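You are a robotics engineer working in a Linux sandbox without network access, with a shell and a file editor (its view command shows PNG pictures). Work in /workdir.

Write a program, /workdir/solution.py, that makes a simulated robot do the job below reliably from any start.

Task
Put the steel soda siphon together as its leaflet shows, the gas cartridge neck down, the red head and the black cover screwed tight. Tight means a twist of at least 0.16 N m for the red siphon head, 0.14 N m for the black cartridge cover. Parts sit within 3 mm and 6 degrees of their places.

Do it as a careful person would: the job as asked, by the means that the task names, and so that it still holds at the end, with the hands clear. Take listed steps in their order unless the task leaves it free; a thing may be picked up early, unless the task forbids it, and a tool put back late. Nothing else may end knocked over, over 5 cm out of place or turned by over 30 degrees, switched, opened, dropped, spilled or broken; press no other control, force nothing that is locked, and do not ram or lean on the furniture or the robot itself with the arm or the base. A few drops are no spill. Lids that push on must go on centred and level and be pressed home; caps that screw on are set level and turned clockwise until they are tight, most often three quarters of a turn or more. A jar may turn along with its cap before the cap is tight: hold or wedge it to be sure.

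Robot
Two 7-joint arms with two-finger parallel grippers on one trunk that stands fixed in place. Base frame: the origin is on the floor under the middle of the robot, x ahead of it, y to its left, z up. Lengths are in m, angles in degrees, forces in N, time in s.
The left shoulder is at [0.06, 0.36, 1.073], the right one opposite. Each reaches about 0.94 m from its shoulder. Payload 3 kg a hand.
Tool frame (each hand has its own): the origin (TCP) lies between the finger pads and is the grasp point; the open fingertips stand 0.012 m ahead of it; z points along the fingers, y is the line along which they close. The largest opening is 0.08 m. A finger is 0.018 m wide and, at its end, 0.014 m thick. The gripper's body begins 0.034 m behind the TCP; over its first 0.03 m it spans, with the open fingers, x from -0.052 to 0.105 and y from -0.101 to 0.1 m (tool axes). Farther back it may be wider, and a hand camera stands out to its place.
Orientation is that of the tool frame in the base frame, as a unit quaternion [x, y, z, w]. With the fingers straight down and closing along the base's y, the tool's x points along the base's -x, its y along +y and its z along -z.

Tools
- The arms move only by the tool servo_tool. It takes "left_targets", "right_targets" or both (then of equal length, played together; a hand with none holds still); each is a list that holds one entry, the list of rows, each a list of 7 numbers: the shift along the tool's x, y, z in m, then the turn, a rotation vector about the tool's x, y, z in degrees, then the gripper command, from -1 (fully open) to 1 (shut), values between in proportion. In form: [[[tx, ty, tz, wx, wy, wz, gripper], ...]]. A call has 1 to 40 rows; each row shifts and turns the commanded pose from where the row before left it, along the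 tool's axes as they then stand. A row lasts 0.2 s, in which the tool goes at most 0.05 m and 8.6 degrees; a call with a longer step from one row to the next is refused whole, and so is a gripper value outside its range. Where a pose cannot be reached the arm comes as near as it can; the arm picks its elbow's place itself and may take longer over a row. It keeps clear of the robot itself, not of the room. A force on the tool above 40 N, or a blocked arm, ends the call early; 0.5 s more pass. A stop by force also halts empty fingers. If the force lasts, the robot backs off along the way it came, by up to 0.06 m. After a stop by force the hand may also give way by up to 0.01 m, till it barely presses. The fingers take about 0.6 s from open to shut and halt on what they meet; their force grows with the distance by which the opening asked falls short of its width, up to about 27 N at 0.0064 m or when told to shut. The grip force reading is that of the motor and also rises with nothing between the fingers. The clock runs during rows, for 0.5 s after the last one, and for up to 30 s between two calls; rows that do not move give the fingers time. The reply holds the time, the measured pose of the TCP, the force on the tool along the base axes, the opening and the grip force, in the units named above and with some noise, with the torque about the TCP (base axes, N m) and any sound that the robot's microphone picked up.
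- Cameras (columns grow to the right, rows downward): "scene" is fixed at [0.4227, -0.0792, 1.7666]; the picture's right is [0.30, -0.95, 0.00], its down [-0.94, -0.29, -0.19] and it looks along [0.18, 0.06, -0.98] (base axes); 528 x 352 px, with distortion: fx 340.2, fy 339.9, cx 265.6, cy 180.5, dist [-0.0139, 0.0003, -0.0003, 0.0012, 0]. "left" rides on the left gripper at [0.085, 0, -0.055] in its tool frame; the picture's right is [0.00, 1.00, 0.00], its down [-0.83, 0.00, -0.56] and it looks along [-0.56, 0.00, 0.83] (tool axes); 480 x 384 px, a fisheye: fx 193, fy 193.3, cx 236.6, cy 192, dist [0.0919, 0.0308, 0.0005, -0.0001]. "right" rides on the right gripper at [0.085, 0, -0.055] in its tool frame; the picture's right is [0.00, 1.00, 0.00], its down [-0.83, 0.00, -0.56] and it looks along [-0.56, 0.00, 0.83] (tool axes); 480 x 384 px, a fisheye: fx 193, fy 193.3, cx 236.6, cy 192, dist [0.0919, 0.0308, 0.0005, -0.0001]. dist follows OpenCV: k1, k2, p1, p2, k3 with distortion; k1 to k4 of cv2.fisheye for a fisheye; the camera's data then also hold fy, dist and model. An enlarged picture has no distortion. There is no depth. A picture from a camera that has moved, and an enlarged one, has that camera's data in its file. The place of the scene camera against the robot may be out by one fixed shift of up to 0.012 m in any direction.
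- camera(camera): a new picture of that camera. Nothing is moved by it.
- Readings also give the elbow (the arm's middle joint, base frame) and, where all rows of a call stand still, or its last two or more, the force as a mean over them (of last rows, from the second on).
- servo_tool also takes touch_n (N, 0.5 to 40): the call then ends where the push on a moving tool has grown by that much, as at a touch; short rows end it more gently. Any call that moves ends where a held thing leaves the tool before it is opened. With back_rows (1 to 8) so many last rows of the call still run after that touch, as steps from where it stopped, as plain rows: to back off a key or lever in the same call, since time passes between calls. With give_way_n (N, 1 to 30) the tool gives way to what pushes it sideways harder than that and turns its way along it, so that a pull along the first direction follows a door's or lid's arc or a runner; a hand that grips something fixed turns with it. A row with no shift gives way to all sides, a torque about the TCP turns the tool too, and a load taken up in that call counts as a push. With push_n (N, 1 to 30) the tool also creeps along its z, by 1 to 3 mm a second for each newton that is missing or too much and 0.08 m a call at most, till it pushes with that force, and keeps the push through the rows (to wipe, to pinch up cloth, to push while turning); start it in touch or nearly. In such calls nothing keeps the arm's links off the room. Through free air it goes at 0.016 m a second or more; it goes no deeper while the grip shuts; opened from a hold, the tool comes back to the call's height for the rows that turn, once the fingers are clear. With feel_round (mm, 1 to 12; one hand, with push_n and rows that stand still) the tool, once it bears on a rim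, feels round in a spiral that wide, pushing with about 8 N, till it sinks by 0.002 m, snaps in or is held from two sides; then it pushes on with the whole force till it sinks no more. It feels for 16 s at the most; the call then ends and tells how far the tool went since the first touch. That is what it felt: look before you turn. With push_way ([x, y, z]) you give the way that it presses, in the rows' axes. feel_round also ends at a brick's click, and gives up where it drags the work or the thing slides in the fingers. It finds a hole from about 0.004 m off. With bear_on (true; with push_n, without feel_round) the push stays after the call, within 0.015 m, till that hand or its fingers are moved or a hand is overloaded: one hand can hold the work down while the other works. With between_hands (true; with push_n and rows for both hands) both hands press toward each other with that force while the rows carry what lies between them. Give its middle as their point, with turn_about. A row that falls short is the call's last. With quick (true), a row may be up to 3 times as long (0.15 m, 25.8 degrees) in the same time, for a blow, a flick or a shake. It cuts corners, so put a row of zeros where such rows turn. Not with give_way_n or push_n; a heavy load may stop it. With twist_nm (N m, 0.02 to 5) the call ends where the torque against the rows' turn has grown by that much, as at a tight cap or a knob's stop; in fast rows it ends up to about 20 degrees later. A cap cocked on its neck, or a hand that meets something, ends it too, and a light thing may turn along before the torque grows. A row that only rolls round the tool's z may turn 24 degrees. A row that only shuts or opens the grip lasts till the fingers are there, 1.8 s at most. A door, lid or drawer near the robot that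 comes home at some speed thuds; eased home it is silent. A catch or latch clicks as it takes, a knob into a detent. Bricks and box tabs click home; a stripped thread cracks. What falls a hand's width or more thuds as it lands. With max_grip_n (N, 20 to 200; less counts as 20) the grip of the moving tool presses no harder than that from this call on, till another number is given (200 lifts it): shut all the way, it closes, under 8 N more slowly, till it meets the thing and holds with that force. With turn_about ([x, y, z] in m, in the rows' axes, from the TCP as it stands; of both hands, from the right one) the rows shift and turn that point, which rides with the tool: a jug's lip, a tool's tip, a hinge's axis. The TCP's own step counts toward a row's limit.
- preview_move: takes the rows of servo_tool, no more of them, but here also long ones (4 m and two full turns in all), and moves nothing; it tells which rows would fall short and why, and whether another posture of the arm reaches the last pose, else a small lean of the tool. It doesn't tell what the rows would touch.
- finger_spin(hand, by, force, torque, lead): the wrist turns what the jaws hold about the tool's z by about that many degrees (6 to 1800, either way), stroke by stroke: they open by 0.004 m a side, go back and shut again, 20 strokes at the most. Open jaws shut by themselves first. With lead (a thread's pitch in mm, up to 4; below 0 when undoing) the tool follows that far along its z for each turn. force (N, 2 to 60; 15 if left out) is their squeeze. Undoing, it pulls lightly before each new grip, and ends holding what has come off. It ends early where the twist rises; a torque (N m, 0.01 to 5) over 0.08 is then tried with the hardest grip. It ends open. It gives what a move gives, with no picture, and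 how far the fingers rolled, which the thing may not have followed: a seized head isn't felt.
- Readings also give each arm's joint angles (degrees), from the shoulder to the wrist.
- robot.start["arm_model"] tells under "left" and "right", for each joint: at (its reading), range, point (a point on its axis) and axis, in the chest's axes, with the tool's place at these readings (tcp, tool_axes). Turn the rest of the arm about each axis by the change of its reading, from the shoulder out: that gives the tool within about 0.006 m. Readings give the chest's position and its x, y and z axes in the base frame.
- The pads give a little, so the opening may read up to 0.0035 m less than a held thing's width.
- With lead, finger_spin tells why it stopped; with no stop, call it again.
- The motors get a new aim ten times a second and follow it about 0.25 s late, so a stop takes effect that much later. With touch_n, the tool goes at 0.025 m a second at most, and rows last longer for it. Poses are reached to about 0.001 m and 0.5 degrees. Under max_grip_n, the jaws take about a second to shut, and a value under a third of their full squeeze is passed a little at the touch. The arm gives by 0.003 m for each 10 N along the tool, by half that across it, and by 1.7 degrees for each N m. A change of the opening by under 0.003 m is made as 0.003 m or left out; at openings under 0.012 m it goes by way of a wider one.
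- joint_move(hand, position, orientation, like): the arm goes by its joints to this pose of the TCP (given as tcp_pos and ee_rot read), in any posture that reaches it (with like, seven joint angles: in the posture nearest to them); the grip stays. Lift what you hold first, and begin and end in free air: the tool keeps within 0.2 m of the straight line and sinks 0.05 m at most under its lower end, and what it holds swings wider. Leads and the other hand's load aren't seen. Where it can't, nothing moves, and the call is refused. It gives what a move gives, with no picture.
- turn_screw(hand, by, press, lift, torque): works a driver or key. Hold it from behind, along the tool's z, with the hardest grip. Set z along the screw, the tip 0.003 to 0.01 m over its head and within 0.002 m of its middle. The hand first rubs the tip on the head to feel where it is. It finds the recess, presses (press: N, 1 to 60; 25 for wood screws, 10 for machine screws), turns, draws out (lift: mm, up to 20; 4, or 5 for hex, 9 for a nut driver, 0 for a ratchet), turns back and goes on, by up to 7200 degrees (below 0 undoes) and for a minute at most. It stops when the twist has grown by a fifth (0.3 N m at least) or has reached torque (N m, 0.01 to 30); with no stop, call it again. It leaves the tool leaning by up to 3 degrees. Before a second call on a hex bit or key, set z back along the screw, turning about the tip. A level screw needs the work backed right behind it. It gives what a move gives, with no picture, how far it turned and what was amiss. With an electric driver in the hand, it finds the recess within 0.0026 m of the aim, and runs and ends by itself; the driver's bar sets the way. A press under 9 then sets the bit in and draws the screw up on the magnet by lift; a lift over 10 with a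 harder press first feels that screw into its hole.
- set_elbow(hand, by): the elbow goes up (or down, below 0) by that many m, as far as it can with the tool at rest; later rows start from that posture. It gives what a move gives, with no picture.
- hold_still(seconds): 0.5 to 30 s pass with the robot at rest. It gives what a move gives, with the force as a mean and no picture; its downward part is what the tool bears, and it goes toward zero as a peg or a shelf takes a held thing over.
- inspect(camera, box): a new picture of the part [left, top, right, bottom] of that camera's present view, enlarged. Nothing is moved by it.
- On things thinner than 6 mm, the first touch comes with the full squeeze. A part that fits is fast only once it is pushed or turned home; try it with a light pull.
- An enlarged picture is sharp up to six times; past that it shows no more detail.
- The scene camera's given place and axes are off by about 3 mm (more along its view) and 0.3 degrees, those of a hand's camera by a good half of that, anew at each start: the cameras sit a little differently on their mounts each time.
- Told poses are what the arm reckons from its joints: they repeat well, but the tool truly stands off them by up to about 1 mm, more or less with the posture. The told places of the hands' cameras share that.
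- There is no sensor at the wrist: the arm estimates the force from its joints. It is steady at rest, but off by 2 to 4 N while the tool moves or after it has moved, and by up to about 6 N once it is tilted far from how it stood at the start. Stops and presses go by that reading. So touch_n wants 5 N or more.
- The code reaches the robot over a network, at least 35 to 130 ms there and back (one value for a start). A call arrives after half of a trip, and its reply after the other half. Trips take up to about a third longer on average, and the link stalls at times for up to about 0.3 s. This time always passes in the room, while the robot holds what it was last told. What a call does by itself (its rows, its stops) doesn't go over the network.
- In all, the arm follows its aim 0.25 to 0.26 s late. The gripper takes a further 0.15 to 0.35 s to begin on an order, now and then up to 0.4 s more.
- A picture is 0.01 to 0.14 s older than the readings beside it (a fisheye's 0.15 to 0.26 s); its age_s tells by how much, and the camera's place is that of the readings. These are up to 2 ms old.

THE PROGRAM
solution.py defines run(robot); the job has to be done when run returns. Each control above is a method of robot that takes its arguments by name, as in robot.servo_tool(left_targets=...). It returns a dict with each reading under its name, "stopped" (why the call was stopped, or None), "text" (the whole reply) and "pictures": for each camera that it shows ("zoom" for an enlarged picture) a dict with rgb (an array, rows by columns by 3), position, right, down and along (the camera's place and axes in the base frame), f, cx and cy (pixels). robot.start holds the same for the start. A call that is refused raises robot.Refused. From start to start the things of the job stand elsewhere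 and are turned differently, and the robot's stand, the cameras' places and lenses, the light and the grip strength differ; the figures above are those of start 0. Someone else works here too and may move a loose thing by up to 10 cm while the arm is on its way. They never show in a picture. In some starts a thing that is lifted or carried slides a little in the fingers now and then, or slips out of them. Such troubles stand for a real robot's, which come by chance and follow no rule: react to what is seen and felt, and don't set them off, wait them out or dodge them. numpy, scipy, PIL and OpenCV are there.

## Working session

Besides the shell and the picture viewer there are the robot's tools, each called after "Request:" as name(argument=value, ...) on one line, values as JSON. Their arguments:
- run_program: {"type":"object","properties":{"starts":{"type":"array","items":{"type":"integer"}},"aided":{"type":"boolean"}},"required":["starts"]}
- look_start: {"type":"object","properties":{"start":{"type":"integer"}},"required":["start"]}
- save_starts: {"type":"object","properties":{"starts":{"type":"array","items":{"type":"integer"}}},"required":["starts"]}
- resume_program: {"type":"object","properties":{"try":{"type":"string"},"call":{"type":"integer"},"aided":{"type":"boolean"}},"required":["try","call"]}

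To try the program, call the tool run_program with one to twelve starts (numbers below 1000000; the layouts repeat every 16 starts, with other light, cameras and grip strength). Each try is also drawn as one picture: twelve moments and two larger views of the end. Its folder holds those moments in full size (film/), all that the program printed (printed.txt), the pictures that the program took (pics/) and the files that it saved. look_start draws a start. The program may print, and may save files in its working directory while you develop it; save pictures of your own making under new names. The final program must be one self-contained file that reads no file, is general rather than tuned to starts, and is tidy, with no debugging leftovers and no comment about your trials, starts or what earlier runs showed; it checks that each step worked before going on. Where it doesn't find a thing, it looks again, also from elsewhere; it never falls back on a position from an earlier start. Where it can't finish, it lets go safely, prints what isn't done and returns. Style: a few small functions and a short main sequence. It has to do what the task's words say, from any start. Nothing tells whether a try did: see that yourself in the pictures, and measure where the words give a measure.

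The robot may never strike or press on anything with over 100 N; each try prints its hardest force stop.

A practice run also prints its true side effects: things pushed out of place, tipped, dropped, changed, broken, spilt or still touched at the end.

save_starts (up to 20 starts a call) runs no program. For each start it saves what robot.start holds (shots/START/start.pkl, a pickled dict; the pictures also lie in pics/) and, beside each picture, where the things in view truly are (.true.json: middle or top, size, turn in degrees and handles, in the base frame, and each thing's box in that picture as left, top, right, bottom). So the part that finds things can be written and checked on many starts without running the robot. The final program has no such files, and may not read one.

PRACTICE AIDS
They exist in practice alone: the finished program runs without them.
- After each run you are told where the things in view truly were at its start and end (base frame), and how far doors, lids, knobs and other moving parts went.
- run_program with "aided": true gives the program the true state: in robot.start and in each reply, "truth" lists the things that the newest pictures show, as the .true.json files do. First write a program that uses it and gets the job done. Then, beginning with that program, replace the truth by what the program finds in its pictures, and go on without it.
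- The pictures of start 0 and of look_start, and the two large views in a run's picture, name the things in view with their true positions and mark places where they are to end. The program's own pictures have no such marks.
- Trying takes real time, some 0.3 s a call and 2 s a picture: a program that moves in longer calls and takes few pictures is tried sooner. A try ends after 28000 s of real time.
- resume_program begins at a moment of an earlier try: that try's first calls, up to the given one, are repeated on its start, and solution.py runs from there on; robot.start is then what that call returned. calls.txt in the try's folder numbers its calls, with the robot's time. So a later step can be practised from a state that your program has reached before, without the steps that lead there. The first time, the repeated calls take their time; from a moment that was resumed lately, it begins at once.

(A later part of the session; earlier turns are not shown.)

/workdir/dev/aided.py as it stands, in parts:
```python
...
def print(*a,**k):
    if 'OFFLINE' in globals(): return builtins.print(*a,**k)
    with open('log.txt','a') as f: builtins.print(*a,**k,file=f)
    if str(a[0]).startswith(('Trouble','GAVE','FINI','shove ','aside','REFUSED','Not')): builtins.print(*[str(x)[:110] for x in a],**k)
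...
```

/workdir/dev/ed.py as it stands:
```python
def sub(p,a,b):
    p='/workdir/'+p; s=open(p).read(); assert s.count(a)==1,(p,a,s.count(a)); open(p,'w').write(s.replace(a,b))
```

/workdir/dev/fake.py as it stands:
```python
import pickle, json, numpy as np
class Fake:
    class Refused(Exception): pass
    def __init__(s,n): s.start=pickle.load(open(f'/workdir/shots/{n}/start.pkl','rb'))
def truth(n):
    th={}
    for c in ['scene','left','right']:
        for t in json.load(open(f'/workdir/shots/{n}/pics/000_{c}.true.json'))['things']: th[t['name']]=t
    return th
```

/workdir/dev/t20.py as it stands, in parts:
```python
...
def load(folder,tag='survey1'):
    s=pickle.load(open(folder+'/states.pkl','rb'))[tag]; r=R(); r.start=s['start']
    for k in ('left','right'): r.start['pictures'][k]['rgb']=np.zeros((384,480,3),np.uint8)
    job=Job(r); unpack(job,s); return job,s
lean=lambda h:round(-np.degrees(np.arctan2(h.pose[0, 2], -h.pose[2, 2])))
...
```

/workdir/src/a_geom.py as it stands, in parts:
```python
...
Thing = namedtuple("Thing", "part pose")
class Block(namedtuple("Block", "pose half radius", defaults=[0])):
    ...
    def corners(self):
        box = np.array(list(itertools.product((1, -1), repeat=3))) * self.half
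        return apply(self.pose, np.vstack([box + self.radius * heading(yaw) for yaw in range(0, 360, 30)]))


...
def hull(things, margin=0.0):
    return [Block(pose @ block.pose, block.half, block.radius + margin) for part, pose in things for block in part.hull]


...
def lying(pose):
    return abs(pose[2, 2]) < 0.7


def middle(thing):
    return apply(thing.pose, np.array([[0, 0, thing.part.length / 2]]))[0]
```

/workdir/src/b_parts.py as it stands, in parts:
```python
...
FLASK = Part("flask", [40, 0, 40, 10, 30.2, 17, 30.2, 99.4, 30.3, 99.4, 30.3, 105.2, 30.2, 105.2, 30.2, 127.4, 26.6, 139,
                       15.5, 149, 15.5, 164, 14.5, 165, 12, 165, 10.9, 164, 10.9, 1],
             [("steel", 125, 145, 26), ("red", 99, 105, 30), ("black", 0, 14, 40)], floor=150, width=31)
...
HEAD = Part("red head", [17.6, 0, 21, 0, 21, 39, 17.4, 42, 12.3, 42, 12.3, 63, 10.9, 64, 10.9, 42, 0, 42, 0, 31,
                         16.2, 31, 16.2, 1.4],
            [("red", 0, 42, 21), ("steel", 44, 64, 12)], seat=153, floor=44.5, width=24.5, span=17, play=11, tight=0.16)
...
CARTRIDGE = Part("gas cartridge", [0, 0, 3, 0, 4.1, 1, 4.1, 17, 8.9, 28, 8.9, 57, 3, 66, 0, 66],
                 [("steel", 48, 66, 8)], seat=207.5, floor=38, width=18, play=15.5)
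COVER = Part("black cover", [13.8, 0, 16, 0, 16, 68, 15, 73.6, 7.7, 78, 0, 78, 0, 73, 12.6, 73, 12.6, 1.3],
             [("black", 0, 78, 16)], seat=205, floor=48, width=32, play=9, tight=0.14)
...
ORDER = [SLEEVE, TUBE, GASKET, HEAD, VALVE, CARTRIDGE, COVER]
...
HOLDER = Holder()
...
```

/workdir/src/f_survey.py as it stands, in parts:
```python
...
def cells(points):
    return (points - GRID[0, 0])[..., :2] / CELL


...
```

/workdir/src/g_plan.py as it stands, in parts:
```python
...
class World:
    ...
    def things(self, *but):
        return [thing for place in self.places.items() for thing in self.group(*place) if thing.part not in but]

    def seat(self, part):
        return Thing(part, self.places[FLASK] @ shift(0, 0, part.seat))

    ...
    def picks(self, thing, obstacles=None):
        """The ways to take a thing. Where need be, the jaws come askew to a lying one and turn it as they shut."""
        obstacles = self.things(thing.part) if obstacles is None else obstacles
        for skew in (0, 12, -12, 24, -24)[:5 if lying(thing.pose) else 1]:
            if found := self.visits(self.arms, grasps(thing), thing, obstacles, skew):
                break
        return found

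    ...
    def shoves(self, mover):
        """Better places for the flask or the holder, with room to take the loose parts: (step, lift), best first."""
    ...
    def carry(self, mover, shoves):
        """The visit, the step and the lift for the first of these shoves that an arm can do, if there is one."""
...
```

```bash
cd /workdir; cat src/c_see.py src/e_move.py src/f_survey.py
```

```text
# ---------------------------------------------------------------- seeing

CAMERA = frame((0.085, 0, -0.055), (-0.562, 0, 0.827), Y)   # in the tool's frame


class View:
    """A picture of a hand's camera, which sits off its told place by offset; the fingers stood gap apart."""

    def __init__(self, picture, offset=(0, 0, 0), gap=None, tool=None):
        self.lens, self.rgb = picture, picture["rgb"].astype(np.float32)
        told = frame(picture["position"], np.array(picture["along"]), picture["right"]) @ inverse(CAMERA)
        self.tool = told if tool is None else tool
        self.pose = self.tool @ shift(offset) @ CAMERA
        self.eye = self.pose[:3, 3]
        self.shade = [] if gap is None else [Block(self.tool @ shift(0, 0, -0.073), (0.023, 0.104, 0.04))] + [
            Block(self.tool @ shift(0, side * (gap / 2 + y), z), half) for side in (1, -1)
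            for y, z, half in ((0.007, 0.003, (0.0095, 0.0075, 0.009)), (0.025, -0.02, (0.011, 0.017, 0.015)))]

    def project(self, points):
        x, y, z = np.moveaxis((points - self.eye) @ self.pose[:3, :3], -1, 0)
        if self.lens.get("model") == "fisheye":
            off = np.hypot(x, y) + 1e-9
            a = np.arctan2(off, z)
            scale = a * np.polyval([*self.lens["dist"][::-1], 1], a * a) / off
        else:
            scale = 1 / np.maximum(z, 1e-6)
        return np.stack([self.lens["cx"] + self.lens["f"] * scale * x,
                         self.lens["cy"] + self.lens.get("fy", self.lens["f"]) * scale * y], -1)

    def blank(self, mask, things):
        for block in hull(things, 0.005):
            cv2.fillConvexPoly(mask, cv2.convexHull(np.int32(self.project(block.corners()).round())), 0)

    def hidden(self, points, things):
        """Which points lie outside the picture, or behind the hand or one of the things."""
        pixels = self.project(points)
        out = ((pixels < 4) | (pixels > np.array(self.rgb.shape[1::-1]) - 5)).any(1)
        rays = self.eye - points
        near = points[:, None] + unit(rays)[:, None] * np.geomspace(0.0005, 0.2, 90)[:, None]
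        for part, pose in things:
            out |= part.contains(apply(inverse(pose), near)).any(1)
        for block in self.shade:
            start, way = apply(inverse(block.pose), points), rays @ block.pose[:3, :3] + 1e-12
            ends = (np.multiply.outer([-1, 1], block.half)[:, None] - start) / way
            out |= np.maximum(ends.min(0).max(1), 0) < np.minimum(ends.max(0).min(1), 1)
        return out


def sample(image, pixels):
    maps = pixels.astype(np.float32).reshape(len(pixels), -1, 2)
    return cv2.remap(image, maps, None, cv2.INTER_LINEAR).reshape(*pixels.shape[:-1], -1)


def edge_scan(view, thing, solids, pivot, reach):
    """Edge strength across each visible edge of the thing, and how a small move about the pivot shifts that edge."""
    part, pose = thing
    points, runs = part.edges(apply(inverse(pose), view.eye[None])[0], 0.0012)
    points, runs = apply(pose, points), runs @ pose[:3, :3].T
    seen = ~view.hidden(points, solids)
    points, runs = points[seen], runs[seen]
    if not seen.any():
        return np.zeros((0, 2 * SCAN + 1)), np.zeros((0, 6))
    pixels = view.project(points)
    along = unit(view.project(points + 1e-5 * runs) - pixels)
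    across = along[:, ::-1] * [1, -1]
    step = max(0.6, max(reach / SCAN, 0.00007) * view.lens["f"] / np.linalg.norm(points[0] - view.eye))
    image = cv2.GaussianBlur(np.sqrt(view.rgb + 10), None, max(0.9, 0.7 * step))
    grid = (pixels[:, None, None] + across[:, None, None] * step * np.arange(-SCAN - 2, SCAN + 3)[:, None, None]
            + along[:, None, None] * np.linspace(-3, 3, 5)[:, None])
    strips = sample(image, grid).mean(2)
    slope = np.linalg.norm(strips[:, 2:] - strips[:, :-2], axis=2) / min(step, 1.5)
    peaks = (slope[:, 1:-1] >= slope[:, :-2]) & (slope[:, 1:-1] > slope[:, 2:])
    peaks &= ((grid[:, 2:-2, 2] > 3) & (grid[:, 2:-2, 2] < np.array(view.rgb.shape[1::-1]) - 4)).all(-1)
    axes = pivot[:3, :3].T
    moves = [*axes[:, None], *np.cross(axes[:, None], points - pivot[:3, 3])]
    shifts = np.stack([np.sum((view.project(points + 1e-5 * m) - pixels) * across, 1) for m in moves], 1)
    return peaks * slope[:, 1:-1] ** 2 / (slope[:, 1:-1] ** 2 + EDGE ** 2), shifts / (1e-5 * step)


SCAN, EDGE = 36, 0.25


def fit(view, things, pivot, doubt, others=()):
    """Moves things as one about the pivot frame, by about doubt (mm and degrees), till their edges meet the picture's.

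    Returns the things and the share of their edges that the picture bears out.
    """
    doubt = np.array(doubt) * np.repeat([0.001, np.pi / 180], 3)
    moved, rng = np.zeros(6), np.random.default_rng(0)
    offsets = np.arange(-SCAN, SCAN + 1.0)
    reach = 2.5 * doubt[:3].max() + doubt[3:].max() * things[0].part.length
    for narrow, starts in ((1, 150), (0.4, 40), (0.12, 1), (0, 1)):
        scans = [edge_scan(view, thing, [*things, *others], pivot, narrow * reach) for thing in things]
        edges, shifts = (np.vstack(arrays) for arrays in zip(*scans))
        if len(edges) < 25:
            return things, 0.0
        shifts = shifts * doubt
        moves = rng.normal(size=(starts, 6)) * narrow * (np.arange(starts) > 0)[:, None]
        for blur in (5, 3, 2, 1.3)[2 * (starts == 1):]:
            kernel = np.exp(-0.5 * ((offsets[:, None] - offsets) / blur) ** 2)
            mass, moment = edges @ kernel, (edges * offsets) @ kernel
            for _ in range(5):
                at = np.arange(len(edges)), np.clip(moves @ shifts.T + SCAN + 0.5, 0, 2 * SCAN).astype(int)
                weight = np.minimum(mass[at], 1) / (4 * blur ** 2)
                normal = np.einsum("kn,ni,nj->kij", weight, shifts, shifts, optimize=True) + np.eye(6)
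                pull = (weight * moment[at] / (mass[at] + 1e-9)) @ shifts - moved
                moves = np.linalg.solve(normal, pull[..., None])[..., 0]
        support = np.minimum(mass[at], 1).mean(1)
        best = np.argmax(support - 0.004 * np.sum((moves + moved) ** 2, 1))
        moved += moves[best]
        step = moves[best] * doubt
        change = pivot @ shift(step[:3]) @ turn(step[3:], 180 / np.pi) @ inverse(pivot)
        things, pivot = [Thing(part, change @ pose) for part, pose in things], pivot @ shift(step[:3])
    return things, support[best]


# ---------------------------------------------------------------- one arm

class Arm:
    """One arm with its hand and camera."""

    def __init__(self, robot, name):
        self.robot, self.name = robot, name
        self.chain = Chain(robot.start["arm_model"][name], np.array(robot.start["chest position"]))
        self.lens = View(robot.start["pictures"][name])
        self.grip, self.held, self.offset = -1.0, None, np.zeros(3)   # held: a thing in the tool's frame
        self.other = None
        self.read(robot.start)
        rest = frame((0.42, -0.44 * self.chain.inward, 1.14), -UP, -X)
        self.rest = self.chain.solve(rest[None], self.q[None], 30, 0.4)[0][0]

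    def read(self, reply):
        self.pose = shift(reply[self.name + "_tcp_pos"])
        self.pose[:3, :3] = Rotation.from_quat(reply[self.name + "_ee_rot"]).as_matrix()
        self.q = np.array(reply[self.name + "_joint angles"])
        self.gap, self.stopped = reply[self.name + "_finger_gap"], reply["stopped"]
        self.reply = reply
        return reply

    def away_from(self, q):
        return np.abs(self.chain.links(q[None])[2][0] - self.pose).max() > 0.03

    def spheres(self):
        return hand_spheres(self.gap, self.held)

    def blocks(self, q):
        """This arm in posture q, as an obstacle to the other."""
        hand = Block(self.chain.links(q[None])[2][0] @ shift(0, 0, -0.06), (0, 0, 0.075), 0.115)
        return [hand] + [Block(shift(s[:3]), (0, 0, s[3]), s[3]) for s in self.chain.spheres(q[None])[0]]

    def servo(self, rows, **options):
        rows = [[*map(float, row), self.grip] for row in rows]
        for first in range(0, len(rows), 40):
            reply = self.read(self.robot.servo_tool(**{self.name + "_targets": [rows[first:first + 40]]}, **options))
            if self.stopped:
                break
        return reply

    def move(self, *goals, speed=0.1, **options):
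        """Goes through the goal poses in straight lines."""
        rows = []
        for start, goal in zip((self.pose, *goals), goals):
            step = inverse(start) @ goal
            twist = Rotation.from_matrix(step[:3, :3]).as_rotvec(degrees=True)
            n = int(max(np.linalg.norm(step[:3, 3]) / (0.2 * speed), np.linalg.norm(twist) / 7)) + 1
            rows += [[*step[:3, 3] @ turn(twist, k / n)[:3, :3] / n, *twist / n] for k in range(n)]
        self.servo(rows, **options)
        if self.stopped and not options:
            raise Trouble(self.stopped)

    def jaws(self, gap, **options):
        self.grip = float(np.clip(1 - gap / 0.04, -1, 1))
        self.servo([[0] * 6], **options)

    def travel(self, q, room):
        """Goes by the joints to the posture q, round everything in the room."""
        stops = [self.q, *self.chain.route(self.q, q, self.spheres(), room)]
        for a, b in zip(stops, stops[1:]):
            legs = np.linspace(a, b, int(np.abs(b - a).max() / 60) + 2)
            for start, end in zip(legs, legs[1:]):
                poses = self.chain.links(np.linspace(start, end, 13)[1:])[2]
                try:
                    self.read(self.robot.joint_move(
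                        hand=self.name, position=poses[-1, :3, 3].tolist(), like=end.tolist(),
                        orientation=Rotation.from_matrix(poses[-1, :3, :3]).as_quat().tolist()))
                except self.robot.Refused:
                    print("REFUSED", start.round(), end.round(), poses[-1, :3, 3])  #DEV
                    self.move(*poses)
                if self.stopped:
                    raise Trouble(self.stopped)

    def look(self, points, margin=0.012):
        """An enlarged picture of the points and what is near them."""
        self.read(self.robot.hold_still(seconds=0.5))
        near = points[:, None] + margin * np.vstack([np.eye(3), -np.eye(3)])
        pixels = self.lens.project(apply(self.lens.tool @ inverse(self.pose), near.reshape(-1, 3)))
        middle = np.clip((pixels.min(0) + pixels.max(0)) / 2, 30, (450, 354))
        half = np.clip(np.ptp(pixels, axis=0).max() / 2, 25, 125)
        box = np.clip([middle - half, middle + half], 0, (480, 384)).astype(int).ravel().tolist()
        return View(self.robot.inspect(camera=self.name, box=box)["pictures"]["zoom"], self.offset, self.gap)

    def holds(self, part):
        return 0.6 * part.width < self.gap < part.width + 0.003

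    def load(self, tool):
        return [Thing(self.held.part, tool @ self.held.pose)] if self.held else []

    def aligned(self, goal):
        """The tool pose nearest to the present one that has the held part's axis and lower end at the goal."""
        now = self.pose @ self.held.pose
        return frame(goal[:3, 3], goal[:3, 2], now[:3, 0]) @ inverse(self.held.pose)

    def push(self, force):
        self.servo([[0] * 6] * 8, push_n=force)

    def spare_turn(self):
        """How far the wrist may still turn, clockwise and anticlockwise."""
        spare = np.array([self.chain.high[6] - self.q[6], self.q[6] - self.chain.low[6]])
        return spare if self.chain.axes[6] @ self.chain.tool[:3, 2] > 0 else spare[::-1]

    def calibrate(self):
        """Finds how the camera sits on the hand from a picture of the open fingers."""
        view = self.look(apply(self.pose, Fingers().edges(None, None)[0]), 0.005)
        view.shade = []
        (fingers,), support = fit(view, [Thing(Fingers(), view.tool)], view.tool, (2, 2, 2, 0.01, 0.01, 0.01))
        self.offset -= (inverse(view.tool) @ fingers.pose)[:3, 3]
        print("calibrated", self.name, self.offset * 1000, round(support, 2))  #DEV


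# ---------------------------------------------------------------- finding things

CELL = 0.003
GRID = np.stack(np.meshgrid(np.arange(0.42, 1.12, CELL), np.arange(-0.45, 0.5, CELL), TABLE, indexing="ij"), -1)[:, :, 0]
TINTS = np.float32([[1 / 3, 1 / 3, 1 / 3], [0.895, -0.005, -0.89], [0.665, -1.115, 0.45]])
COLOURS = {   # the limits of brightness, warmth and redness, against those of the table
    "wood": ((-9, -0.1, -0.1), (0.6, 0.1, 0.1)),
    "orange": ((-0.5, 0.1, -0.1), (0.7, 0.45, 0.15)),
    "brass": ((-9, 0.27, -9), (9, 9, -0.06)),
    "red": ((-9, -9, 0.17), (9, 9, 9)),
    "blue": ((-9, -9, -9), (9, -0.65, 9)),
    "black": ((-9, -0.65, -0.15), (-0.1, -0.13, 0.15)),
    "steel": ((-0.2, -0.65, -0.15), (9, -0.13, 0.15)),
    "white": ((0.5, -0.65, -0.15), (9, -0.13, 0.15))}


def cells(points):
    return (points - GRID[0, 0])[..., :2] / CELL


def lookup(field, points):
    return ndimage.map_coordinates(field, cells(points).reshape(-1, 2).T, order=1, mode="nearest").reshape(points.shape[:-1])


def patches(mask, cells):
    """The mask without what is narrower than that many cells."""
    return ndimage.binary_opening(mask, np.ones((cells, cells)))


class Survey:
    """What several wide pictures of the table show together."""

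    def __init__(self, views, loads):
        self.views, self.tints, self.valid, self.counts = views, [], [], {}
        for view, load in zip(views, loads):
            tints = np.log(cv2.GaussianBlur(view.rgb, None, 0.6) + 8) @ TINTS.T
            self.tints.append(tints - np.median(sample(tints, view.project(GRID[55:145, 100:215])), (0, 1)))
            rows, columns = np.indices(tints.shape[:2])
            self.valid.append(np.float32((rows < 238) & (np.hypot(rows - view.lens["cy"], columns - view.lens["cx"]) < 228)))
            view.blank(self.valid[-1], load)
        wood = ndimage.gaussian_filter(self.share("wood", 0), 2)
        self.table = np.outer(*(np.maximum.accumulate((wood > 0.5).mean(axis) > 0.2) for axis in (1, 0)))
        covered = ndimage.binary_fill_holes(self.table & (wood < 0.4))
        self.leaflets = patches(covered & (GRID[..., 0] > 0.85), 21)
        self.free = ndimage.binary_dilation(self.table, iterations=10) & ~self.leaflets & ~patches(covered, 35)

    def count(self, colour, height):
        """For each cell: how many pictures see this colour at that height over it, and how many see the place."""
        key = colour, round(height, 3)
        if key not in self.counts:
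            layers = [sample(np.dstack([(cv2.inRange(tints, *COLOURS[colour]) > 0) * valid, valid]), view.project(GRID + height * UP))
                      for view, tints, valid in zip(self.views, self.tints, self.valid)]
            self.counts[key] = np.moveaxis(sum(layers), 2, 0)
        return self.counts[key]

    def share(self, colour, height):
        coloured, seen = self.count(colour, height)
        return coloured / (seen + 0.5)

    def strike(self, things):
        """Leaves out of the pictures what is known already."""
        self.counts = {}
        for view, valid in zip(self.views, self.valid):
            view.blank(valid, things)

    def match(self, marks, stance):
        """For each cell: how well the colours fill their places there, and end where they should."""
        around = np.dstack([*np.mgrid[-35:36, -35:36] * CELL, np.zeros((71, 71))])
        score = 0
        for colour, mark in marks:
            height = (stance @ mark.pose)[2, 3]
            away = mark.distance(apply(inverse(stance), around + height * UP))
            inside, halo = away < 0.001, (away > 0.005) & (away < 0.014)
            score += cv2.filter2D(self.share(colour, height) ** 2, -1, inside / inside.sum() - 1.5 * halo / halo.sum())
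        return score / len(marks) * (1.5 if stance[2, 3] > 0.05 else 1)

    def candidates(self, part, marks):
        """The likeliest poses of the part, best first."""
        stances = part.stances()
        scores = np.array([self.match(marks, stance) for stance in stances])
        best = scores.max(0) * self.free
        for _ in range(4):
            cell = np.unravel_index(best.argmax(), best.shape)
            self.score = best[cell]  #DEV
            if best[cell] > 0.05:
                yield shift(GRID[cell]) @ stances[scores[(..., *cell)].argmax()]
            best[np.linalg.norm(GRID - GRID[cell], axis=2) < 0.03] = 0


class Clutter:
    """All else that stands on the table: low things, and the leaflets that lean back behind them."""

    def __init__(self, survey):
        wood, seen = survey.count("wood", 0.003)
        self.low = patches(survey.table & (ndimage.gaussian_filter(wood - 0.45 * seen, 1) < -0.2), 4)
        self.table, self.inland = survey.table, ndimage.distance_transform_edt(survey.table, CELL)
        self.heights = np.maximum(0.036 * self.low, np.minimum(2.2 * CELL * survey.leaflets.cumsum(0), 0.28))
        self.gaps = ndimage.distance_transform_edt(np.arange(0.002, 0.4, 2 * CELL) > self.heights[::2, ::2, None], 2 * CELL)

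    def distance(self, points):
        at = np.moveaxis((points - GRID[0, 0]) / (2 * CELL), -1, 0)
        return ndimage.map_coordinates(self.gaps, at, order=1, mode="nearest")


def settle(views, things, doubt, others):
    """Fits resting things to the views, either end first; returns the first one's pose and the best view's support."""
    (part, pose), pivot = things[0], shift(middle(things[0]))
    flips = [turn(UP, 180)] if lying(pose) else [turn(X, 180)] if part in (VALVE, COVER) else []
    ends = [[Thing(t.part, pivot @ flip @ inverse(pivot) @ t.pose) for t in things] for flip in [np.eye(4), *flips]]
    doubts = (doubt, doubt, 1, 0.5, 0.5, 1.5 * doubt * lying(pose))
    end, fits = max(((end, [fit(view, end, pivot, doubts, others) for view in views]) for end in ends),
                    key=lambda option: sum(support for seen, support in option[1]))
    seen, support = max(fits, key=lambda found: found[1])
    moved = inverse(pivot) @ seen[0].pose @ inverse(end[0].pose) @ pivot
    return pivot @ frame(moved[:3, 3] * [1, 1, 0], UP, moved[:3, 0]) @ inverse(pivot) @ end[0].pose, support
```

```bash
cd /workdir; cat src/d_arm.py dev/aided.py dev/m5.py dev/t20.py dev/mk.sh dev/mkr.sh dev/r11.py dev/lg.sh dev/ed.py; ls runs | tail -30
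```

```text
# ---------------------------------------------------------------- collisions and reach

def clearances(room, spheres):
    """For each set of spheres (x, y, z, r), the least gap to each thing in the room; wide gaps only roughly."""
    centres = spheres[..., :3].mean(-2)
    reach = (np.linalg.norm(spheres[..., :3] - centres[..., None, :], axis=-1) + spheres[..., 3]).max(-1)
    gaps = np.stack([block.distance(centres) - reach for block in room])
    for block, gap in zip(room, gaps):
        near = spheres[gap < 0.04]
        gap[gap < 0.04] = (block.distance(near[..., :3]) - near[..., 3]).min(-1)
    return np.moveaxis(gaps, 0, -1)


def crowding(room, spheres):
    """A cost for each set of spheres that grows as they near the room's things, without end where they touch."""
    gaps = clearances(room, spheres)
    return np.where(gaps > 0, np.exp(-np.maximum(gaps, 0) / 0.01), np.inf).sum(-1)


def carried(pose, spheres):
    centres = apply(pose, spheres[:, :3])
    return np.concatenate([centres, np.broadcast_to(spheres[:, 3:], centres[..., :1].shape)], -1)


def fill(low, high, radius, margin=0.0):
    """Spheres that fill a box given in mm."""
    ticks = [np.linspace(a + radius, b - radius, int((b - a) / (1.6 * radius) + 0.8)) for a, b in zip(low, high)]
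    return np.array([[*p, radius + margin] for p in itertools.product(*ticks)]) / 1000


PALM = np.vstack([fill((-22, -103, -112), (22, 103, -34), 13, 3),
                  fill((-52, -17, -84), (-28, 17, -44), 10, 4),
                  fill((72, -19, -86), (112, 19, -47), 13, 4),
                  fill((22, -12, -100), (80, 12, -68), 12, 4),
                  fill((-30, -100, -160), (30, 100, -105), 27, 4)])
FINGER = np.vstack([fill((-9, 0, -5), (9, 15, 12.5), 3.6), fill((-11, 10, -34), (11, 27, -5), 7)])


def hand_spheres(gap, held=None):
    finger = FINGER + [0, gap / 2, 0, 0]
    load = [carried(held.pose, held.part.spheres())] if held else []
    return np.vstack([PALM, finger, finger * [1, -1, 1, 1], *load])


class Chain:
    """The kinematics of one arm, for many postures at once."""
    REST = np.array([25, 15, 0, 100, 0, 70, -45])
    SEEDS = np.array([[25, 20, 0, 90, roll, 70, spin] for roll in (0, 100, -100) for spin in (-150, -45, 60)], float)

    def __init__(self, model, chest):
        self.at, self.axes = np.array(model["at"]), unit(np.array(model["axis"]))
        self.points = np.array(model["point"]) + chest
        self.low, self.high = np.array(model["range"]).T
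        self.tool = frame(model["tcp"] + chest, *np.array(model["tool_axes"])[[2, 0]])
        self.inward = -np.sign(self.points[0, 1])

    def links(self, q):
        """The joints' points and axes and the tool's pose for each row of joint angles."""
        pose, points, axes = np.tile(np.eye(4), (len(q), 1, 1)), [], []
        for point, axis, turned in zip(self.points, self.axes, np.radians(q - self.at).T[..., None, None]):
            skew = np.cross(np.eye(3), axis)
            points.append(pose[:, :3, :3] @ point + pose[:, :3, 3])
            axes.append(pose[:, :3, :3] @ axis)
            pose[:, :3, :3] = pose[:, :3, :3] @ (np.eye(3) + np.sin(turned) * skew + (1 - np.cos(turned)) * skew @ skew)
            pose[:, :3, 3] = points[-1] - pose[:, :3, :3] @ point
        return np.stack(points, 1), np.stack(axes, 1), pose @ self.tool

    def spheres(self, q):
        """Spheres round the elbow, the forearm and the wrist."""
        points, axes, tool = self.links(q)
        wrist, side = points[:, 5], self.inward * axes[:, 5]
        back = axes[:, 4] * np.sign(np.sum(axes[:, 4] * (points[:, 3] - wrist), 1, keepdims=True))
        spheres = [(wrist + b * back + s * side, r) for b, s, r in (
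            (0, 0, .06), (0, .075, .062), (.06, .085, .048), (.12, .08, .048), (.18, .04, .068), (.25, 0, .072), (.32, 0, .075))]
        spheres += [(tool[:, :3, 3] - z * tool[:, :3, 2], .054) for z in (.145, .19, .25)]
        spheres += [((wrist + tool[:, :3, 3] - .19 * tool[:, :3, 2]) / 2, .06), (points[:, 3], .11)]
        return np.stack([np.column_stack([c, np.full(len(q), r)]) for c, r in spheres], 1)

    def solve(self, goals, q, rounds, ease=0.0):
        """Joint angles near q for the goal poses, and which of them are reached."""
        for left in range(rounds, -1, -1):
            points, axes, tool = self.links(q)
            twist = Rotation.from_matrix(goals[:, :3, :3] @ np.swapaxes(tool[:, :3, :3], 1, 2)).as_rotvec()
            miss = np.hstack([goals[:, :3, 3] - tool[:, :3, 3], 0.25 * twist])[..., None]
            if not left:
                return q, np.linalg.norm(miss, axis=(1, 2)) < 0.001
            moves = np.concatenate([np.cross(axes, tool[:, None, :3, 3] - points), 0.25 * axes], 2)
            jacobian = np.swapaxes(moves, 1, 2)
            away = np.exp((self.low - q) / 15) - np.exp((q - self.high) / 15) + (self.REST - q) / 400
            drift = ease * (left > 5) * away[..., None]
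            step = drift + moves @ np.linalg.solve(jacobian @ moves + 3e-4 * np.eye(6), miss - jacobian @ drift)
            step = np.degrees(step[..., 0])
            q = np.clip(q + step / np.maximum(1, np.abs(step).max(1, keepdims=True) / 25), self.low + 5, self.high - 5)

    def strain(self, q):
        """How near postures come to a joint's end, a stretched arm or a straight wrist."""
        ends = np.exp((self.low - q) / 10) + np.exp((q - self.high) / 10)
        return (3 * ends.sum(-1) + 2 * np.exp((27 - q[..., 3]) / 10) + 2 * np.exp(-(q[..., 5] / 18) ** 2)
                + 0.2 * np.mean(((q - self.REST) / 60) ** 2, -1))

    def follow(self, ways, hand, room, seeds=SEEDS):
        """For each way (a row of tool poses): the best joint angles along it, and their cost."""
        cost = np.zeros(len(ways))
        for k in np.argsort(ways[0, :, 2, 3]):
            cost[cost < np.inf] = np.maximum(cost[cost < np.inf], crowding(room, carried(ways[cost < np.inf, k], hand)))
        which = np.repeat(np.flatnonzero(cost < np.inf), len(seeds))
        best, paths = np.full(len(ways), np.inf), np.zeros((*ways.shape[:2], 7))
        if len(which):
            q, good = self.solve(ways[which, 0], np.resize(seeds, (len(which), 7)), 30, 0.4)
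            which, path = which[good], q[good, None]
        for k in range(1, ways.shape[1]):
            if len(which):
                q, good = self.solve(ways[which, k], path[:, -1], 6)
                good &= np.abs(q - path[:, -1]).max(1) < 35
                which, path = which[good], np.concatenate([path, q[:, None]], 1)[good]
        if len(which):
            more = crowding(room, self.spheres(path.reshape(-1, 7))).reshape(path.shape[:2]) + self.strain(path)
            for way, total, angles in zip(which, cost[which] + more.max(1), path):
                if total < best[way]:
                    best[way], paths[way] = total, angles
        return paths, best

    def route(self, start, goal, hand, room):
        """Postures to pass from start to goal, joined by clear straight lines in joint space."""
        def gaps(q):
            return clearances(room, np.concatenate([carried(self.links(q)[2], hand), self.spheres(q)], 1))

        def clear(a, b):
            q = np.linspace(a, b, int(np.abs(a - b).max() / 2.5) + 3)
            wanted = np.minimum(at_ends, 0) - 0.003 + 0.0005 * np.abs(q[:, None] - ends).max(2, keepdims=True)
            return (gaps(q) > np.minimum(wanted.min(1), 0.02)).all()

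        def raised(q, by):
            pose = self.links(q[None])[2]
            return self.solve(shift(by * (UP + 0.4 * unit(self.points[0] - pose[0, :3, 3]))) @ pose, q[None], 12)[0][0]

        ends = np.array([start, goal])
        at_ends = gaps(ends)
        for up, down in sorted(itertools.product((0, 0.06, 0.12, 0.2, 0.3), repeat=2), key=sum):
            a, b = raised(start, up), raised(goal, down)
            for via in ([a, b], [a, raised((a + b) / 2, 0.15), b], [a, np.append(self.REST[:6] - [0, 35, 0, 0, 0, 0], b[6]), b]):
                stops = [start, *via, goal]
                if all(map(clear, stops, stops[1:])):
                    return [q for p, q in zip(stops, stops[1:]) if np.abs(p - q).max() > 0.5]
        raise Trouble("no clear way for the arm")


# ---------------- DEV helpers
import pickle, time
np.set_printoptions(suppress=True,precision=2,linewidth=200)
NAMES={'steel siphon flask':FLASK,'white level sleeve':SLEEVE,'blue riser tube':TUBE,'siphon gasket':GASKET,'brass gas valve':VALVE,'gas cartridge':CARTRIDGE,'red siphon head':HEAD,'black cartridge cover':COVER}
def true_thing(t):
    part=NAMES[t['name']]; c=np.array(t['centre'])
    if t['tilt']<45: return Thing(part,shift(c-UP*part.length/2))
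    a=heading(t['yaw']-90*(part is HEAD)); return Thing(part,frame(c-a*part.length/2,a,UP))
LOG=[]; VERBOSE=False
import builtins
def print(*a,**k):
    if 'OFFLINE' in globals(): return builtins.print(*a,**k)
    with open('log.txt','a') as f: builtins.print(*a,**k,file=f)
    if str(a[0]).startswith(('Trouble','GAVE','FINI','shove ','aside','REFUSED','Not')): builtins.print(*[str(x)[:110] for x in a],**k)
_fit=fit
def fit(view,things,pivot,doubt,others=()):
    out,q=_fit(view,things,pivot,doubt,others)
    name=lambda ts:[(getattr(t.part,'name','fingers'),t.pose) for t in ts]
    LOG.append(dict(pic=view.lens,offset=(inverse(view.tool)@view.pose@inverse(CAMERA))[:3,3],shade=[tuple(b) for b in view.shade],things=name(things),pivot=pivot,doubt=doubt,others=name(others),out=name(out),support=q))
    c=inverse(pivot)@out[0].pose@inverse(things[0].pose)@pivot
    if VERBOSE: print(f"    fit#{len(LOG)-1} {name(things)[-1][0]} x{len(things)} q={q:.2f}",np.round(c[:3,3]*1000,1),np.round(Rotation.from_matrix(c[:3,:3]).as_rotvec(degrees=True),1))
    return out,q
def dump(): pickle.dump(LOG,open('log.pkl','wb'))
BYNAME={p.name:p for p in [HOLDER,*NAMES.values()]}
class Proxy:
    def __init__(s,robot,start=None,n=0): s._r=robot; s.start=start or robot.start; s.Refused=robot.Refused; s.n=n; s.T={t['name']:t for t in s.start.get('truth',[])}; s.states={}
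    def __getattr__(s,k):
        def call(**kw):
            s.n+=1; r=getattr(s._r,k)(**kw); s.last=r
            if r.get('stopped') and 'torque grew' not in r['stopped'] and 'as much as was asked' not in r['stopped']: print('STOP',s.n,k,r['stopped'][:200])
            if snd:=[l for l in r['text'].split('\n') if 'sound' in l.lower() or 'heard' in l.lower()]: print('SOUND',s.n,snd[0][:150])
            s.T.update({t['name']:t for t in r.get('truth',[]) or []})
            return r
        return call
def pack(job):
    w=job.world; pk=lambda t:t and (t.part.name,t.pose); c=w.clutter
    return dict(arms=[(a.offset,a.grip,pk(a.held)) for a in job.arms],places={p.name:q for p,q in w.places.items()},mounted=[p.name for p in w.mounted],clutter=(np.packbits(c.table),np.uint8(np.round(c.heights*900))) if isinstance(c,Clutter) else None,surveys=job.surveys,high=w.high,borrowed=w.borrowed)
def unpack(job,s):
    un=lambda t:t and Thing(BYNAME[t[0]],t[1]); w=job.world
    for a,(o,g,h) in zip(job.arms,s['arms']): a.offset,a.grip,a.held=o,g,un(h)
    w.places={BYNAME[n]:q for n,q in s['places'].items()}; w.mounted=[BYNAME[n] for n in s['mounted']]; job.surveys=s['surveys']; w.high=s.get('high',0); w.borrowed=s.get('borrowed',np.zeros(3))
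    if s['clutter']:
        c=w.clutter=Clutter.__new__(Clutter); c.heights=s['clutter'][1]/900; c.table=np.unpackbits(s['clutter'][0])[:c.heights.size].reshape(c.heights.shape)>0
        c.inland=ndimage.distance_transform_edt(c.table,CELL); c.gaps=ndimage.distance_transform_edt(np.arange(0.002, 0.4, 2 * CELL) > c.heights[::2, ::2, None], 2 * CELL)
def checkpoint(job,tag):
    r=job.robot
    st=dict(r.start); st['pictures']={k:dict(p,rgb=np.zeros((1,1,3),np.uint8)) for k,p in st['pictures'].items()}
    r.states[tag]=dict(pack(job),n=r.n,start=st,T=dict(r.T))
    pickle.dump(r.states,open('states.pkl','wb')); print(f'@{tag} call {r.n}')
def restore(robot):
    import base64,zlib
    s=pickle.loads(zlib.decompress(base64.b64decode(STATE)))
    for k in ('left','right'): s['start']['pictures'][k]['rgb']=np.zeros((384,480,3),np.uint8)
    job=Job(Proxy(robot,s['start'],s['n'])); job.robot.T=s['T']; job.robot.tag=s['tag']
    r=job.robot.hold_still(seconds=0.5); unpack(job,s)
    for a in job.arms: a.read(r)
    return job
def errors(job):
    T=job.robot.T; out=''
    for n,p in NAMES.items():
        if n in T and p in job.world.places:
            t,f=true_thing(T[n]),Thing(p,job.world.places[p]); out+=f" {p.name[-5:]} {np.linalg.norm(middle(t)-middle(f))*1000:.0f}/{angle(t.pose[:3,2],f.pose[:3,2]):.0f}"
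    if 'tube holder' in T: out+=f" holder {np.linalg.norm(job.world.places[HOLDER][:2,3]-T['tube holder']['centre'][:2])*1000:.0f}"
    return out
def surveyed(job,survey):
    pickle.dump([dict(pic=v.lens,offset=(inverse(v.tool)@v.pose@inverse(CAMERA))[:3,3]) for v in survey.views],open(f'survey{job.surveys}.pkl','wb'))
    print('SURVEY errors',errors(job)); checkpoint(job,f'survey{job.surveys}')
def tell(job,*parts):
    job.robot.camera(camera='scene'); T=job.robot.T
    if T: print('   TRUE',*[f"{p.name[-6:]} {T[n]['centre']} yaw {T[n]['yaw']} tilt {T[n]['tilt']};" for n,p in NAMES.items() if p in parts and n in T])
def run(robot):
    job=Job(Proxy(robot))
    try:
        for a in job.arms: a.calibrate()
        job.persist(job.prepare)
        for part in ORDER:
            job.persist(job.mount,part); tell(job,FLASK,part); checkpoint(job,'done '+part.name)
        for a in job.arms: job.park(a)
        print('FINISHED')
    except Trouble as e: print('GAVE UP',e)
    finally: dump()
from vis import *
from t19 import plot
import io,contextlib
class R:
    class Refused(Exception): pass
def load(folder,tag='survey1'):
    s=pickle.load(open(folder+'/states.pkl','rb'))[tag]; r=R(); r.start=s['start']
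    for k in ('left','right'): r.start['pictures'][k]['rgb']=np.zeros((384,480,3),np.uint8)
    job=Job(r); unpack(job,s); return job,s
lean=lambda h:round(-np.degrees(np.arctan2(h.pose[0, 2], -h.pose[2, 2])))
def shove(w,m):
    o=io.StringIO()
    with contextlib.redirect_stdout(o): p=w.carry(m,w.shoves(m))
    if p and m is HOLDER: w.borrowed=w.borrowed+p[1]
    if p: w.places[m]=shift(p[1])@w.places[m]; print(f' [{m.name[:5]} {p[0].arm.name[0]}{lean(p[0].held)} {np.round(p[1][:2]*100)} lift {p[2]} {o.getvalue().split()[-7:][:0]}{re.search("now [0-9.]+",o.getvalue()).group()}]',end='')
    return p
def simulate(w):
    shove(w,FLASK); im=plot(w.things(),[],'')
    for part in ORDER:
        for _ in range(4):
            th=Thing(part,w.places[part])
            if v:=w.direct(th): print(f' {part.name[-4:]}:{v.arm.name[0]}{lean(v.held)}/{v.cost:.1f}',end=''); break
            if picks:=w.picks(th):
                v=picks[0]; del w.places[part]; opts=[]
                for rest in w.rests(part):
                    if d:=cheapest(w.visits([v.arm],[(0,v.held)],Thing(part,shift(0.002*UP)@rest.pose),w.things())):
                        on=w.direct(rest); opts.append((d.cost+(on.cost if on else 20),rest))
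                c=cheapest(opts); print(f' [aside {v.arm.name[0]}{lean(v.held)}/{v.cost:.1f} -> {c and round(c[0],1)}]',end=''); w.places[part]=c[1].pose if c else th.pose
            elif not (shove(w,FLASK) or shove(w,HOLDER)): print(f' {part.name[-4:]}:NONE',end=''); break
        del w.places[part]; w.mounted.append(part)
        if np.linalg.norm(w.borrowed)>0.035:
            p=w.carry(HOLDER,[(-w.borrowed,w.lifts(HOLDER,-w.borrowed[None])[0] or 0.054)]); print(' [back',p and p[2],']',end='')
            if p: w.places[HOLDER]=shift(p[1])@w.places[HOLDER]; w.borrowed=w.borrowed*0
        v=w.visits(w.arms,[(0,grasp(part,0))],w.seat(part),w.things(part))
        if not v or v[0].cost>2.5: print('(over',v and round(v[0].cost,1),')',end='')
    return im
if __name__=='__main__':
    for a in sys.argv[1:]:
        f=sorted(glob.glob(f'/workdir/runs/*_start{a}/survey1.pkl'))[-1][:-12]; job,s=load(f); t=time.time(); w=job.world
        for n,p in NAMES.items():
            if p is COVER and n in s['T']: w.places[p]=true_thing(s['T'][n]).pose
        print(a,int(a)%16,end=':'); im=simulate(w); print('',round(time.time()-t),'s',flush=True); cv2.imwrite(f'/tmp/plan{int(a)%16}.png',im[...,::-1])
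#!/bin/bash
cd /workdir; cat "$@" > solution.py
#!/bin/bash
# mkr.sh run tag script
cd /workdir; cat src/[a-h]_*.py dev/aided.py > solution.py
python3 - "$1" "$2" >> solution.py <<'P'
import sys,pickle,glob,base64,zlib
s=pickle.load(open(glob.glob(f'/workdir/runs/{sys.argv[1]}*/states.pkl')[0],'rb'))[sys.argv[2]]
s['tag']=sys.argv[2]
print('STATE=',base64.b64encode(zlib.compress(pickle.dumps(s)))); print('call',s['n'],file=sys.stderr)
P
cat "$3" >> solution.py
def run(robot):
    job=restore(robot)
    try:
        for part in ORDER[len(job.world.mounted)-(not job.robot.tag.startswith('done') and not job.robot.tag.startswith('survey')):]:
            job.persist(job.mount,part); tell(job,FLASK,part); checkpoint(job,'done '+part.name)
        for a in job.arms: job.park(a)
        print('FINISHED')
    except Trouble as e: print('GAVE UP',e)
    finally: dump()
#!/bin/bash
# lg.sh run_start [from-pattern]
sed 's/np.float64//g; s/array//g; s/; the commanded pose is now the measured one//' /workdir/runs/$1/log.txt | grep -v "as much as was\|^  find\|^@done\|TRUE" | sed -n "/${2:-.}/,\$p" | cut -c1-${3:-170}
def sub(p,a,b):
    p='/workdir/'+p; s=open(p).read(); assert s.count(a)==1,(p,a,s.count(a)); open(p,'w').write(s.replace(a,b))
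024_start14
025_start14
026_start14
027_start14
028_start14
029_start14
030_start14
031_start14
032_start14
033_start14
034_start14
035_start14
036_start32
036_start33
036_start34
036_start35
037_start46
038_start46
039_start46
040_start48
040_start51
040_start54
040_start56
041_start51
042_start49
042_start52
042_start53
042_start55
042_start57
042_start64
```

```bash
cd /workdir; python3 - <<'P'
import sys; sys.path.insert(0,'dev')
from ed import sub
sub('src/a_geom.py',"return abs(pose[2, 2]) < 0.7","return bool(abs(pose[2, 2]) < 0.7)")
P
cat dev/vis.py; cd dev; (OMP_NUM_THREADS=1 timeout 500 python3 t20.py 49 34 53 55 > /tmp/p1.txt 2>&1 &) ; OMP_NUM_THREADS=1 timeout 500 python3 t20.py 52 57 64 51 > /tmp/p2.txt 2>&1; sleep 20; cat /tmp/p1.txt /tmp/p2.txt
```

```text
import sys,pickle,glob,time,re,os; sys.path[:0]=['/workdir/dev']
from mont import mont
for f in sorted(glob.glob('/workdir/src/[a-h]_*.py')): exec(compile(open(f).read(),f,'exec'))
_plain=fit; OFFLINE=1
exec(compile(open('/workdir/dev/aided.py').read(),'aided','exec')); fit=_plain
BY={p.name:p for p in [HOLDER,*NAMES.values()]}; BY['fingers']=Fingers()
def draw(view,things,others=(),gain=1.3):
    im=(255*np.clip(view.rgb/255*gain,0,1)**0.8).astype(np.uint8).copy()
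    for th in things:
        P,_=th.part.edges(apply(inverse(th.pose),view.eye[None])[0],0.0012); P=apply(th.pose,P); P=P[~view.hidden(P,[*things,*others])]
        for u in view.project(P): cv2.circle(im,(int(u[0]*16),int(u[1]*16)),12,(0,255,0),-1,cv2.LINE_AA,4)
    return im
centre=middle
def loadpic(f):
    import json; from PIL import Image
    d=json.load(open(f.replace('.png','.json'))); d['rgb']=np.array(Image.open(f).convert('RGB')); return d
def entry(e):
    v=View(e['pic'],e['offset']); v.shade=[Block(*b) for b in e['shade']]; T=lambda k:[Thing(BY[n],p) for n,p in e[k]]
    return v,T('things'),T('out'),T('others')
def runlog(r): return pickle.load(open(glob.glob(f'/workdir/runs/{r}*/log.pkl')[0],'rb'))
49 1: eeve:l15/2.0 tube:l15/1.6 sket:l0/4.9 head:l-30/1.3 alve:l-15/1.4 idge:NONE over:NONE 23 s
34 2: [flask l15 [-10. -16.] lift 0.054 []now 30.2] eeve:l0/1.9 tube:l15/1.7 sket:l-30/4.7 head:r60/2.6 alve:l-15/1.6 idge:l-45/2.1 [flask l-60 [ 4. 22.] lift 0.012 []now 12.8] over:r-75/3.1 25 s
53 5: [flask l15 [-12.   2.] lift 0.012 []now 25.8] eeve:l-15/2.0 tube:l30/1.8 sket:r-15/5.1 head:l45/3.5 alve:r-15/1.5 idge:r15/0.8 over:r60/6.9 18 s
52 4: [flask r15 [-2.  4.] lift 0.012 []now 27.7] eeve:r15/2.1 tube:l15/1.7 sket:r-45/3.9 head:l-75/3.3 [flask r15 [-14. -16.] lift 0.012 []now 16.3] [aside r-60/6.5 -> 2.7] alve:r-15/1.8 idge:r-15/1.0 over:r-90/3.9 30 s
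57 9: [flask r15 [-18.  -2.] lift 0.054 []now 19.3] eeve:l-15/2.1 tube:l30/1.9 sket:r-45/4.0 head:l0/1.4 alve:r-30/1.8 idge:r15/1.0 over:r-90/3.8 18 s
64 0: [flask r0 [2. 8.] lift 0.012 []now 18.0] eeve:l0/2.0 tube:l15/1.7 sket:r-45/3.9 head:r-90/3.2 alve:l-15/1.3 idge:l15/0.7 over:l60/2.6 20 s
51 3: [flask l0 [-10.  -6.] lift 0.012 []now 21.2] eeve:l0/1.9 tube:l15/1.7 sket:r-45/4.0 head:l-75/3.4 alve:l-15/3.3 idge:r30/1.4 over:l45/4.3 17 s
```

View /tmp/plan1.png

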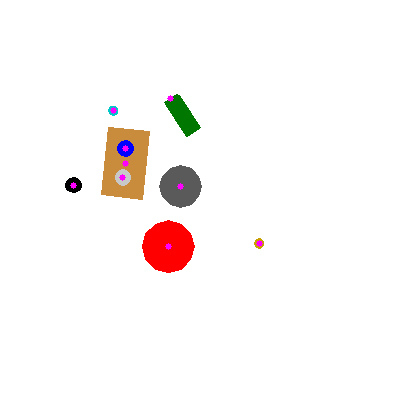

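```bash
cd /workdir; ls runs/042_start49 runs/042_start49/film; cat dev/t19.py; grep -v "^  find" runs/042_start49/log.txt | head -20 | cut -c1-200
```

```text
runs/042_start49:
calls.txt
film
film.png
log.pkl
log.txt
pics
printed.txt
solution.py
states.pkl
survey1.pkl
survey2.pkl
survey3.pkl
survey4.pkl

runs/042_start49/film:
00_0s.png
01_37s.png
02_59s.png
03_100s.png
04_135s.png
05_170s.png
06_226s.png
07_272s.png
08_393s.png
09_514s.png
10_571s.png
11_666s.png
from vis import *
from fake import Fake,truth
def plot(things,blocks,tag,extra=[]):
    im=np.full((400,400,3),255,np.uint8); px=lambda P:np.int32(np.stack([(0.4-P[:,1])*520,(1.1-P[:,0])*520],1))
    for b in blocks: cv2.polylines(im,[cv2.convexHull(px(b.corners()))],True,(150,100,0))
    col={FLASK:(90,90,90),SLEEVE:(200,200,200),TUBE:(0,0,255),GASKET:(0,0,0),HEAD:(255,0,0),VALVE:(200,160,0),CARTRIDGE:(0,200,200),COVER:(0,120,0)}
    for t in things:
        for b in hull([t]): cv2.fillConvexPoly(im,cv2.convexHull(px(b.corners())),col.get(t.part,(200,140,60)))
        cv2.circle(im,tuple(map(int,px(apply(t.pose,np.array([[0,0,t.part.length]])))[0])),3,(255,0,255),-1)
    cv2.putText(im,str(tag),(5,20),0,0.7,(0,0,0),2); return im
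if __name__=='__main__':
    ims=[]
    for n in range(16):
        job=Job(Fake(n)); true_world(job,truth(n)); ims.append(plot(job.things(),job.fixtures[1:],n))
    mont(ims,cols=4,size=400)
calibrated left [1.35 1.29 1.16] 0.72
calibrated right [-0.09 -1.17 -1.28] 0.77
SURVEY errors  flask 1/0 leeve 1/0  tube 1/0 asket 3/0 valve 1/0 ridge 1/0  head 3/0 cover 1/1 holder 2
@survey1 call 62
  shoves flask now 23.6 best (np.float64(24.360626101299804), array([-0.02, -0.02,  0.  ]), 0.012) 37
fetch white sleeve left lean 15 1.88
  gap 0.0275 45.2
  load [(np.float64(0.74), np.float64(0.3), array([ 0.32, -0.17,  0.84])), (np.float64(0.74), np.float64(0.3), array([ 0.32, -0.17,  0.84])), (np.float64(0.75), np.float64(0.3), array([ 0.32, -0.18,  
  vantage [ 0.   -0.03  0.  ] 0.77
  load [(np.float64(0.75), np.float64(0.1), array([-0.06,  0.46,  0.24])), (np.float64(0.75), np.float64(0.1), array([-0.06,  0.45,  0.24])), (np.float64(0.76), np.float64(0.1), array([-0.05,  0.43,  
STOP 87 servo_tool stopped in row 13 (left hand): the force on the tool changed by as much as was asked; the commanded pose now lies on the row's line, as far along as the tool got
  set at 0.7 [0.07 0.76] True
@set white sleeve call 89
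  top 0.74 [ 0.14  0.73 -0.29] 0.2
STOP 97 servo_tool stopped in row 5 (left hand): the force on the tool changed by as much as was asked; the commanded pose now lies on the row's line, as far along as the tool got
  press 15 0.3 [-4.6, 1.9, 16.2]
  press 28 0.5 [-7.3, 4.1, 28.2]
   TRUE flask [0.741, 0.052, 0.822] yaw -168.0 tilt 0; sleeve [0.741, 0.051, 0.889] yaw -141.0 tilt 0;
@done white sleeve call 104
fetch blue riser tube left lean 15 1.53
```

```bash
cd /workdir/dev; cat > t23.py <<'P'
from t20 import *
a=sys.argv[1]
f=sorted(glob.glob(f'/workdir/runs/*_start{a}/survey1.pkl'))[-1][:-12]; job,s=load(f); w=job.world
for p,q in w.places.items(): print(p.name, middle(Thing(p,q)) if p is not HOLDER else q[:3,3], q[:3,2])
for p in ORDER[:5]: del w.places[p]; w.mounted.append(p)
for part in (CARTRIDGE,COVER):
    th=Thing(part,w.places[part])
    for name,obs in (('all',w.things(part)),('noholder',w.things(part,HOLDER)),('noflask',w.things(part,FLASK,*w.mounted)),('none',[])):
        pk=w.picks(th,obs); print(part.name,name,len(pk),[(v.arm.name[0],lean(v.held),round(v.cost,1)) for v in pk[:5]])
for m in (FLASK,HOLDER):
    sh=w.shoves(m); print(m.name,len(sh),sh[:4])
    handle = w.seat(HEAD) if m is FLASK else Thing(m,w.places[m])
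    pk=w.picks(handle); print(' handle picks',len(pk),[(v.arm.name[0],lean(v.held),round(v.cost,1)) for v in pk[:5]])
    print(' carry',bool(w.carry(m,sh)))
c=w.clutter
im=np.dstack([c.table*120,np.clip(c.heights*3000,0,255),c.heights*0]).astype(np.uint8)
for b in hull(w.things()): cv2.fillConvexPoly(im,cv2.convexHull(np.int32(cells(b.corners())[:,::-1])),(255,255,255))
cv2.imwrite('/tmp/c.png',cv2.resize(im[::-1,::-1,::-1],None,fx=2,fy=2,interpolation=0))
P
OMP_NUM_THREADS=1 python3 t23.py 49
```

```text
tube holder [0.79 0.16 0.74] [0. 0. 1.]
white sleeve [0.76 0.16 0.86] [0. 0. 1.]
blue riser tube [0.81 0.16 0.82] [0. 0. 1.]
flask [0.74 0.05 0.82] [0. 0. 1.]
red head [0.63 0.08 0.77] [0. 0. 1.]
black cover [0.88 0.05 0.76] [0.84 0.54 0.  ]
brass valve [ 0.63 -0.1   0.76] [0. 0. 1.]
gasket [0.74 0.26 0.74] [0. 0. 1.]
gas cartridge [0.89 0.18 0.77] [0. 0. 1.]
gas cartridge all 0 []
gas cartridge noholder 14 [('l', 30, np.float64(0.9)), ('l', 30, np.float64(1.1)), ('l', -30, np.float64(1.5)), ('l', -30, np.float64(1.9)), ('l', 45, np.float64(2.3))]
gas cartridge noflask 0 []
gas cartridge none 37 [('l', 30, np.float64(0.7)), ('l', 30, np.float64(0.8)), ('l', 30, np.float64(0.8)), ('l', -30, np.float64(0.8)), ('l', -30, np.float64(0.9))]
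black cover all 0 []
black cover noholder 0 []
black cover noflask 2 [('l', -135, np.float64(3.8)), ('l', -120, np.float64(5.3))]
black cover none 2 [('l', -135, np.float64(3.4)), ('l', -120, np.float64(4.6))]
  shoves flask now 18.1 best (np.float64(18.370433822531776), array([-0.06, -0.02,  0.  ]), np.float64(0.012)) 72
flask 0 []
 handle picks 275 [('l', 15, np.float64(1.1)), ('l', 15, np.float64(1.1)), ('l', 15, np.float64(1.1)), ('l', 15, np.float64(1.1)), ('l', 15, np.float64(1.1))]
 carry False
  shoves tube holder now 13.7 best (np.float64(4.04505164111934), array([-0.12,  0.02,  0.  ]), np.float64(0.012)) 38
tube holder 15 [(array([-0.12,  0.02,  0.  ]), np.float64(0.012)), (array([-0.1 ,  0.02,  0.  ]), np.float64(0.012)), (array([-0.12,  0.04,  0.  ]), np.float64(0.012)), (array([-0.1 ,  0.04,  0.  ]), np.float64(0.012))]
 handle picks 0 []
 carry False
```

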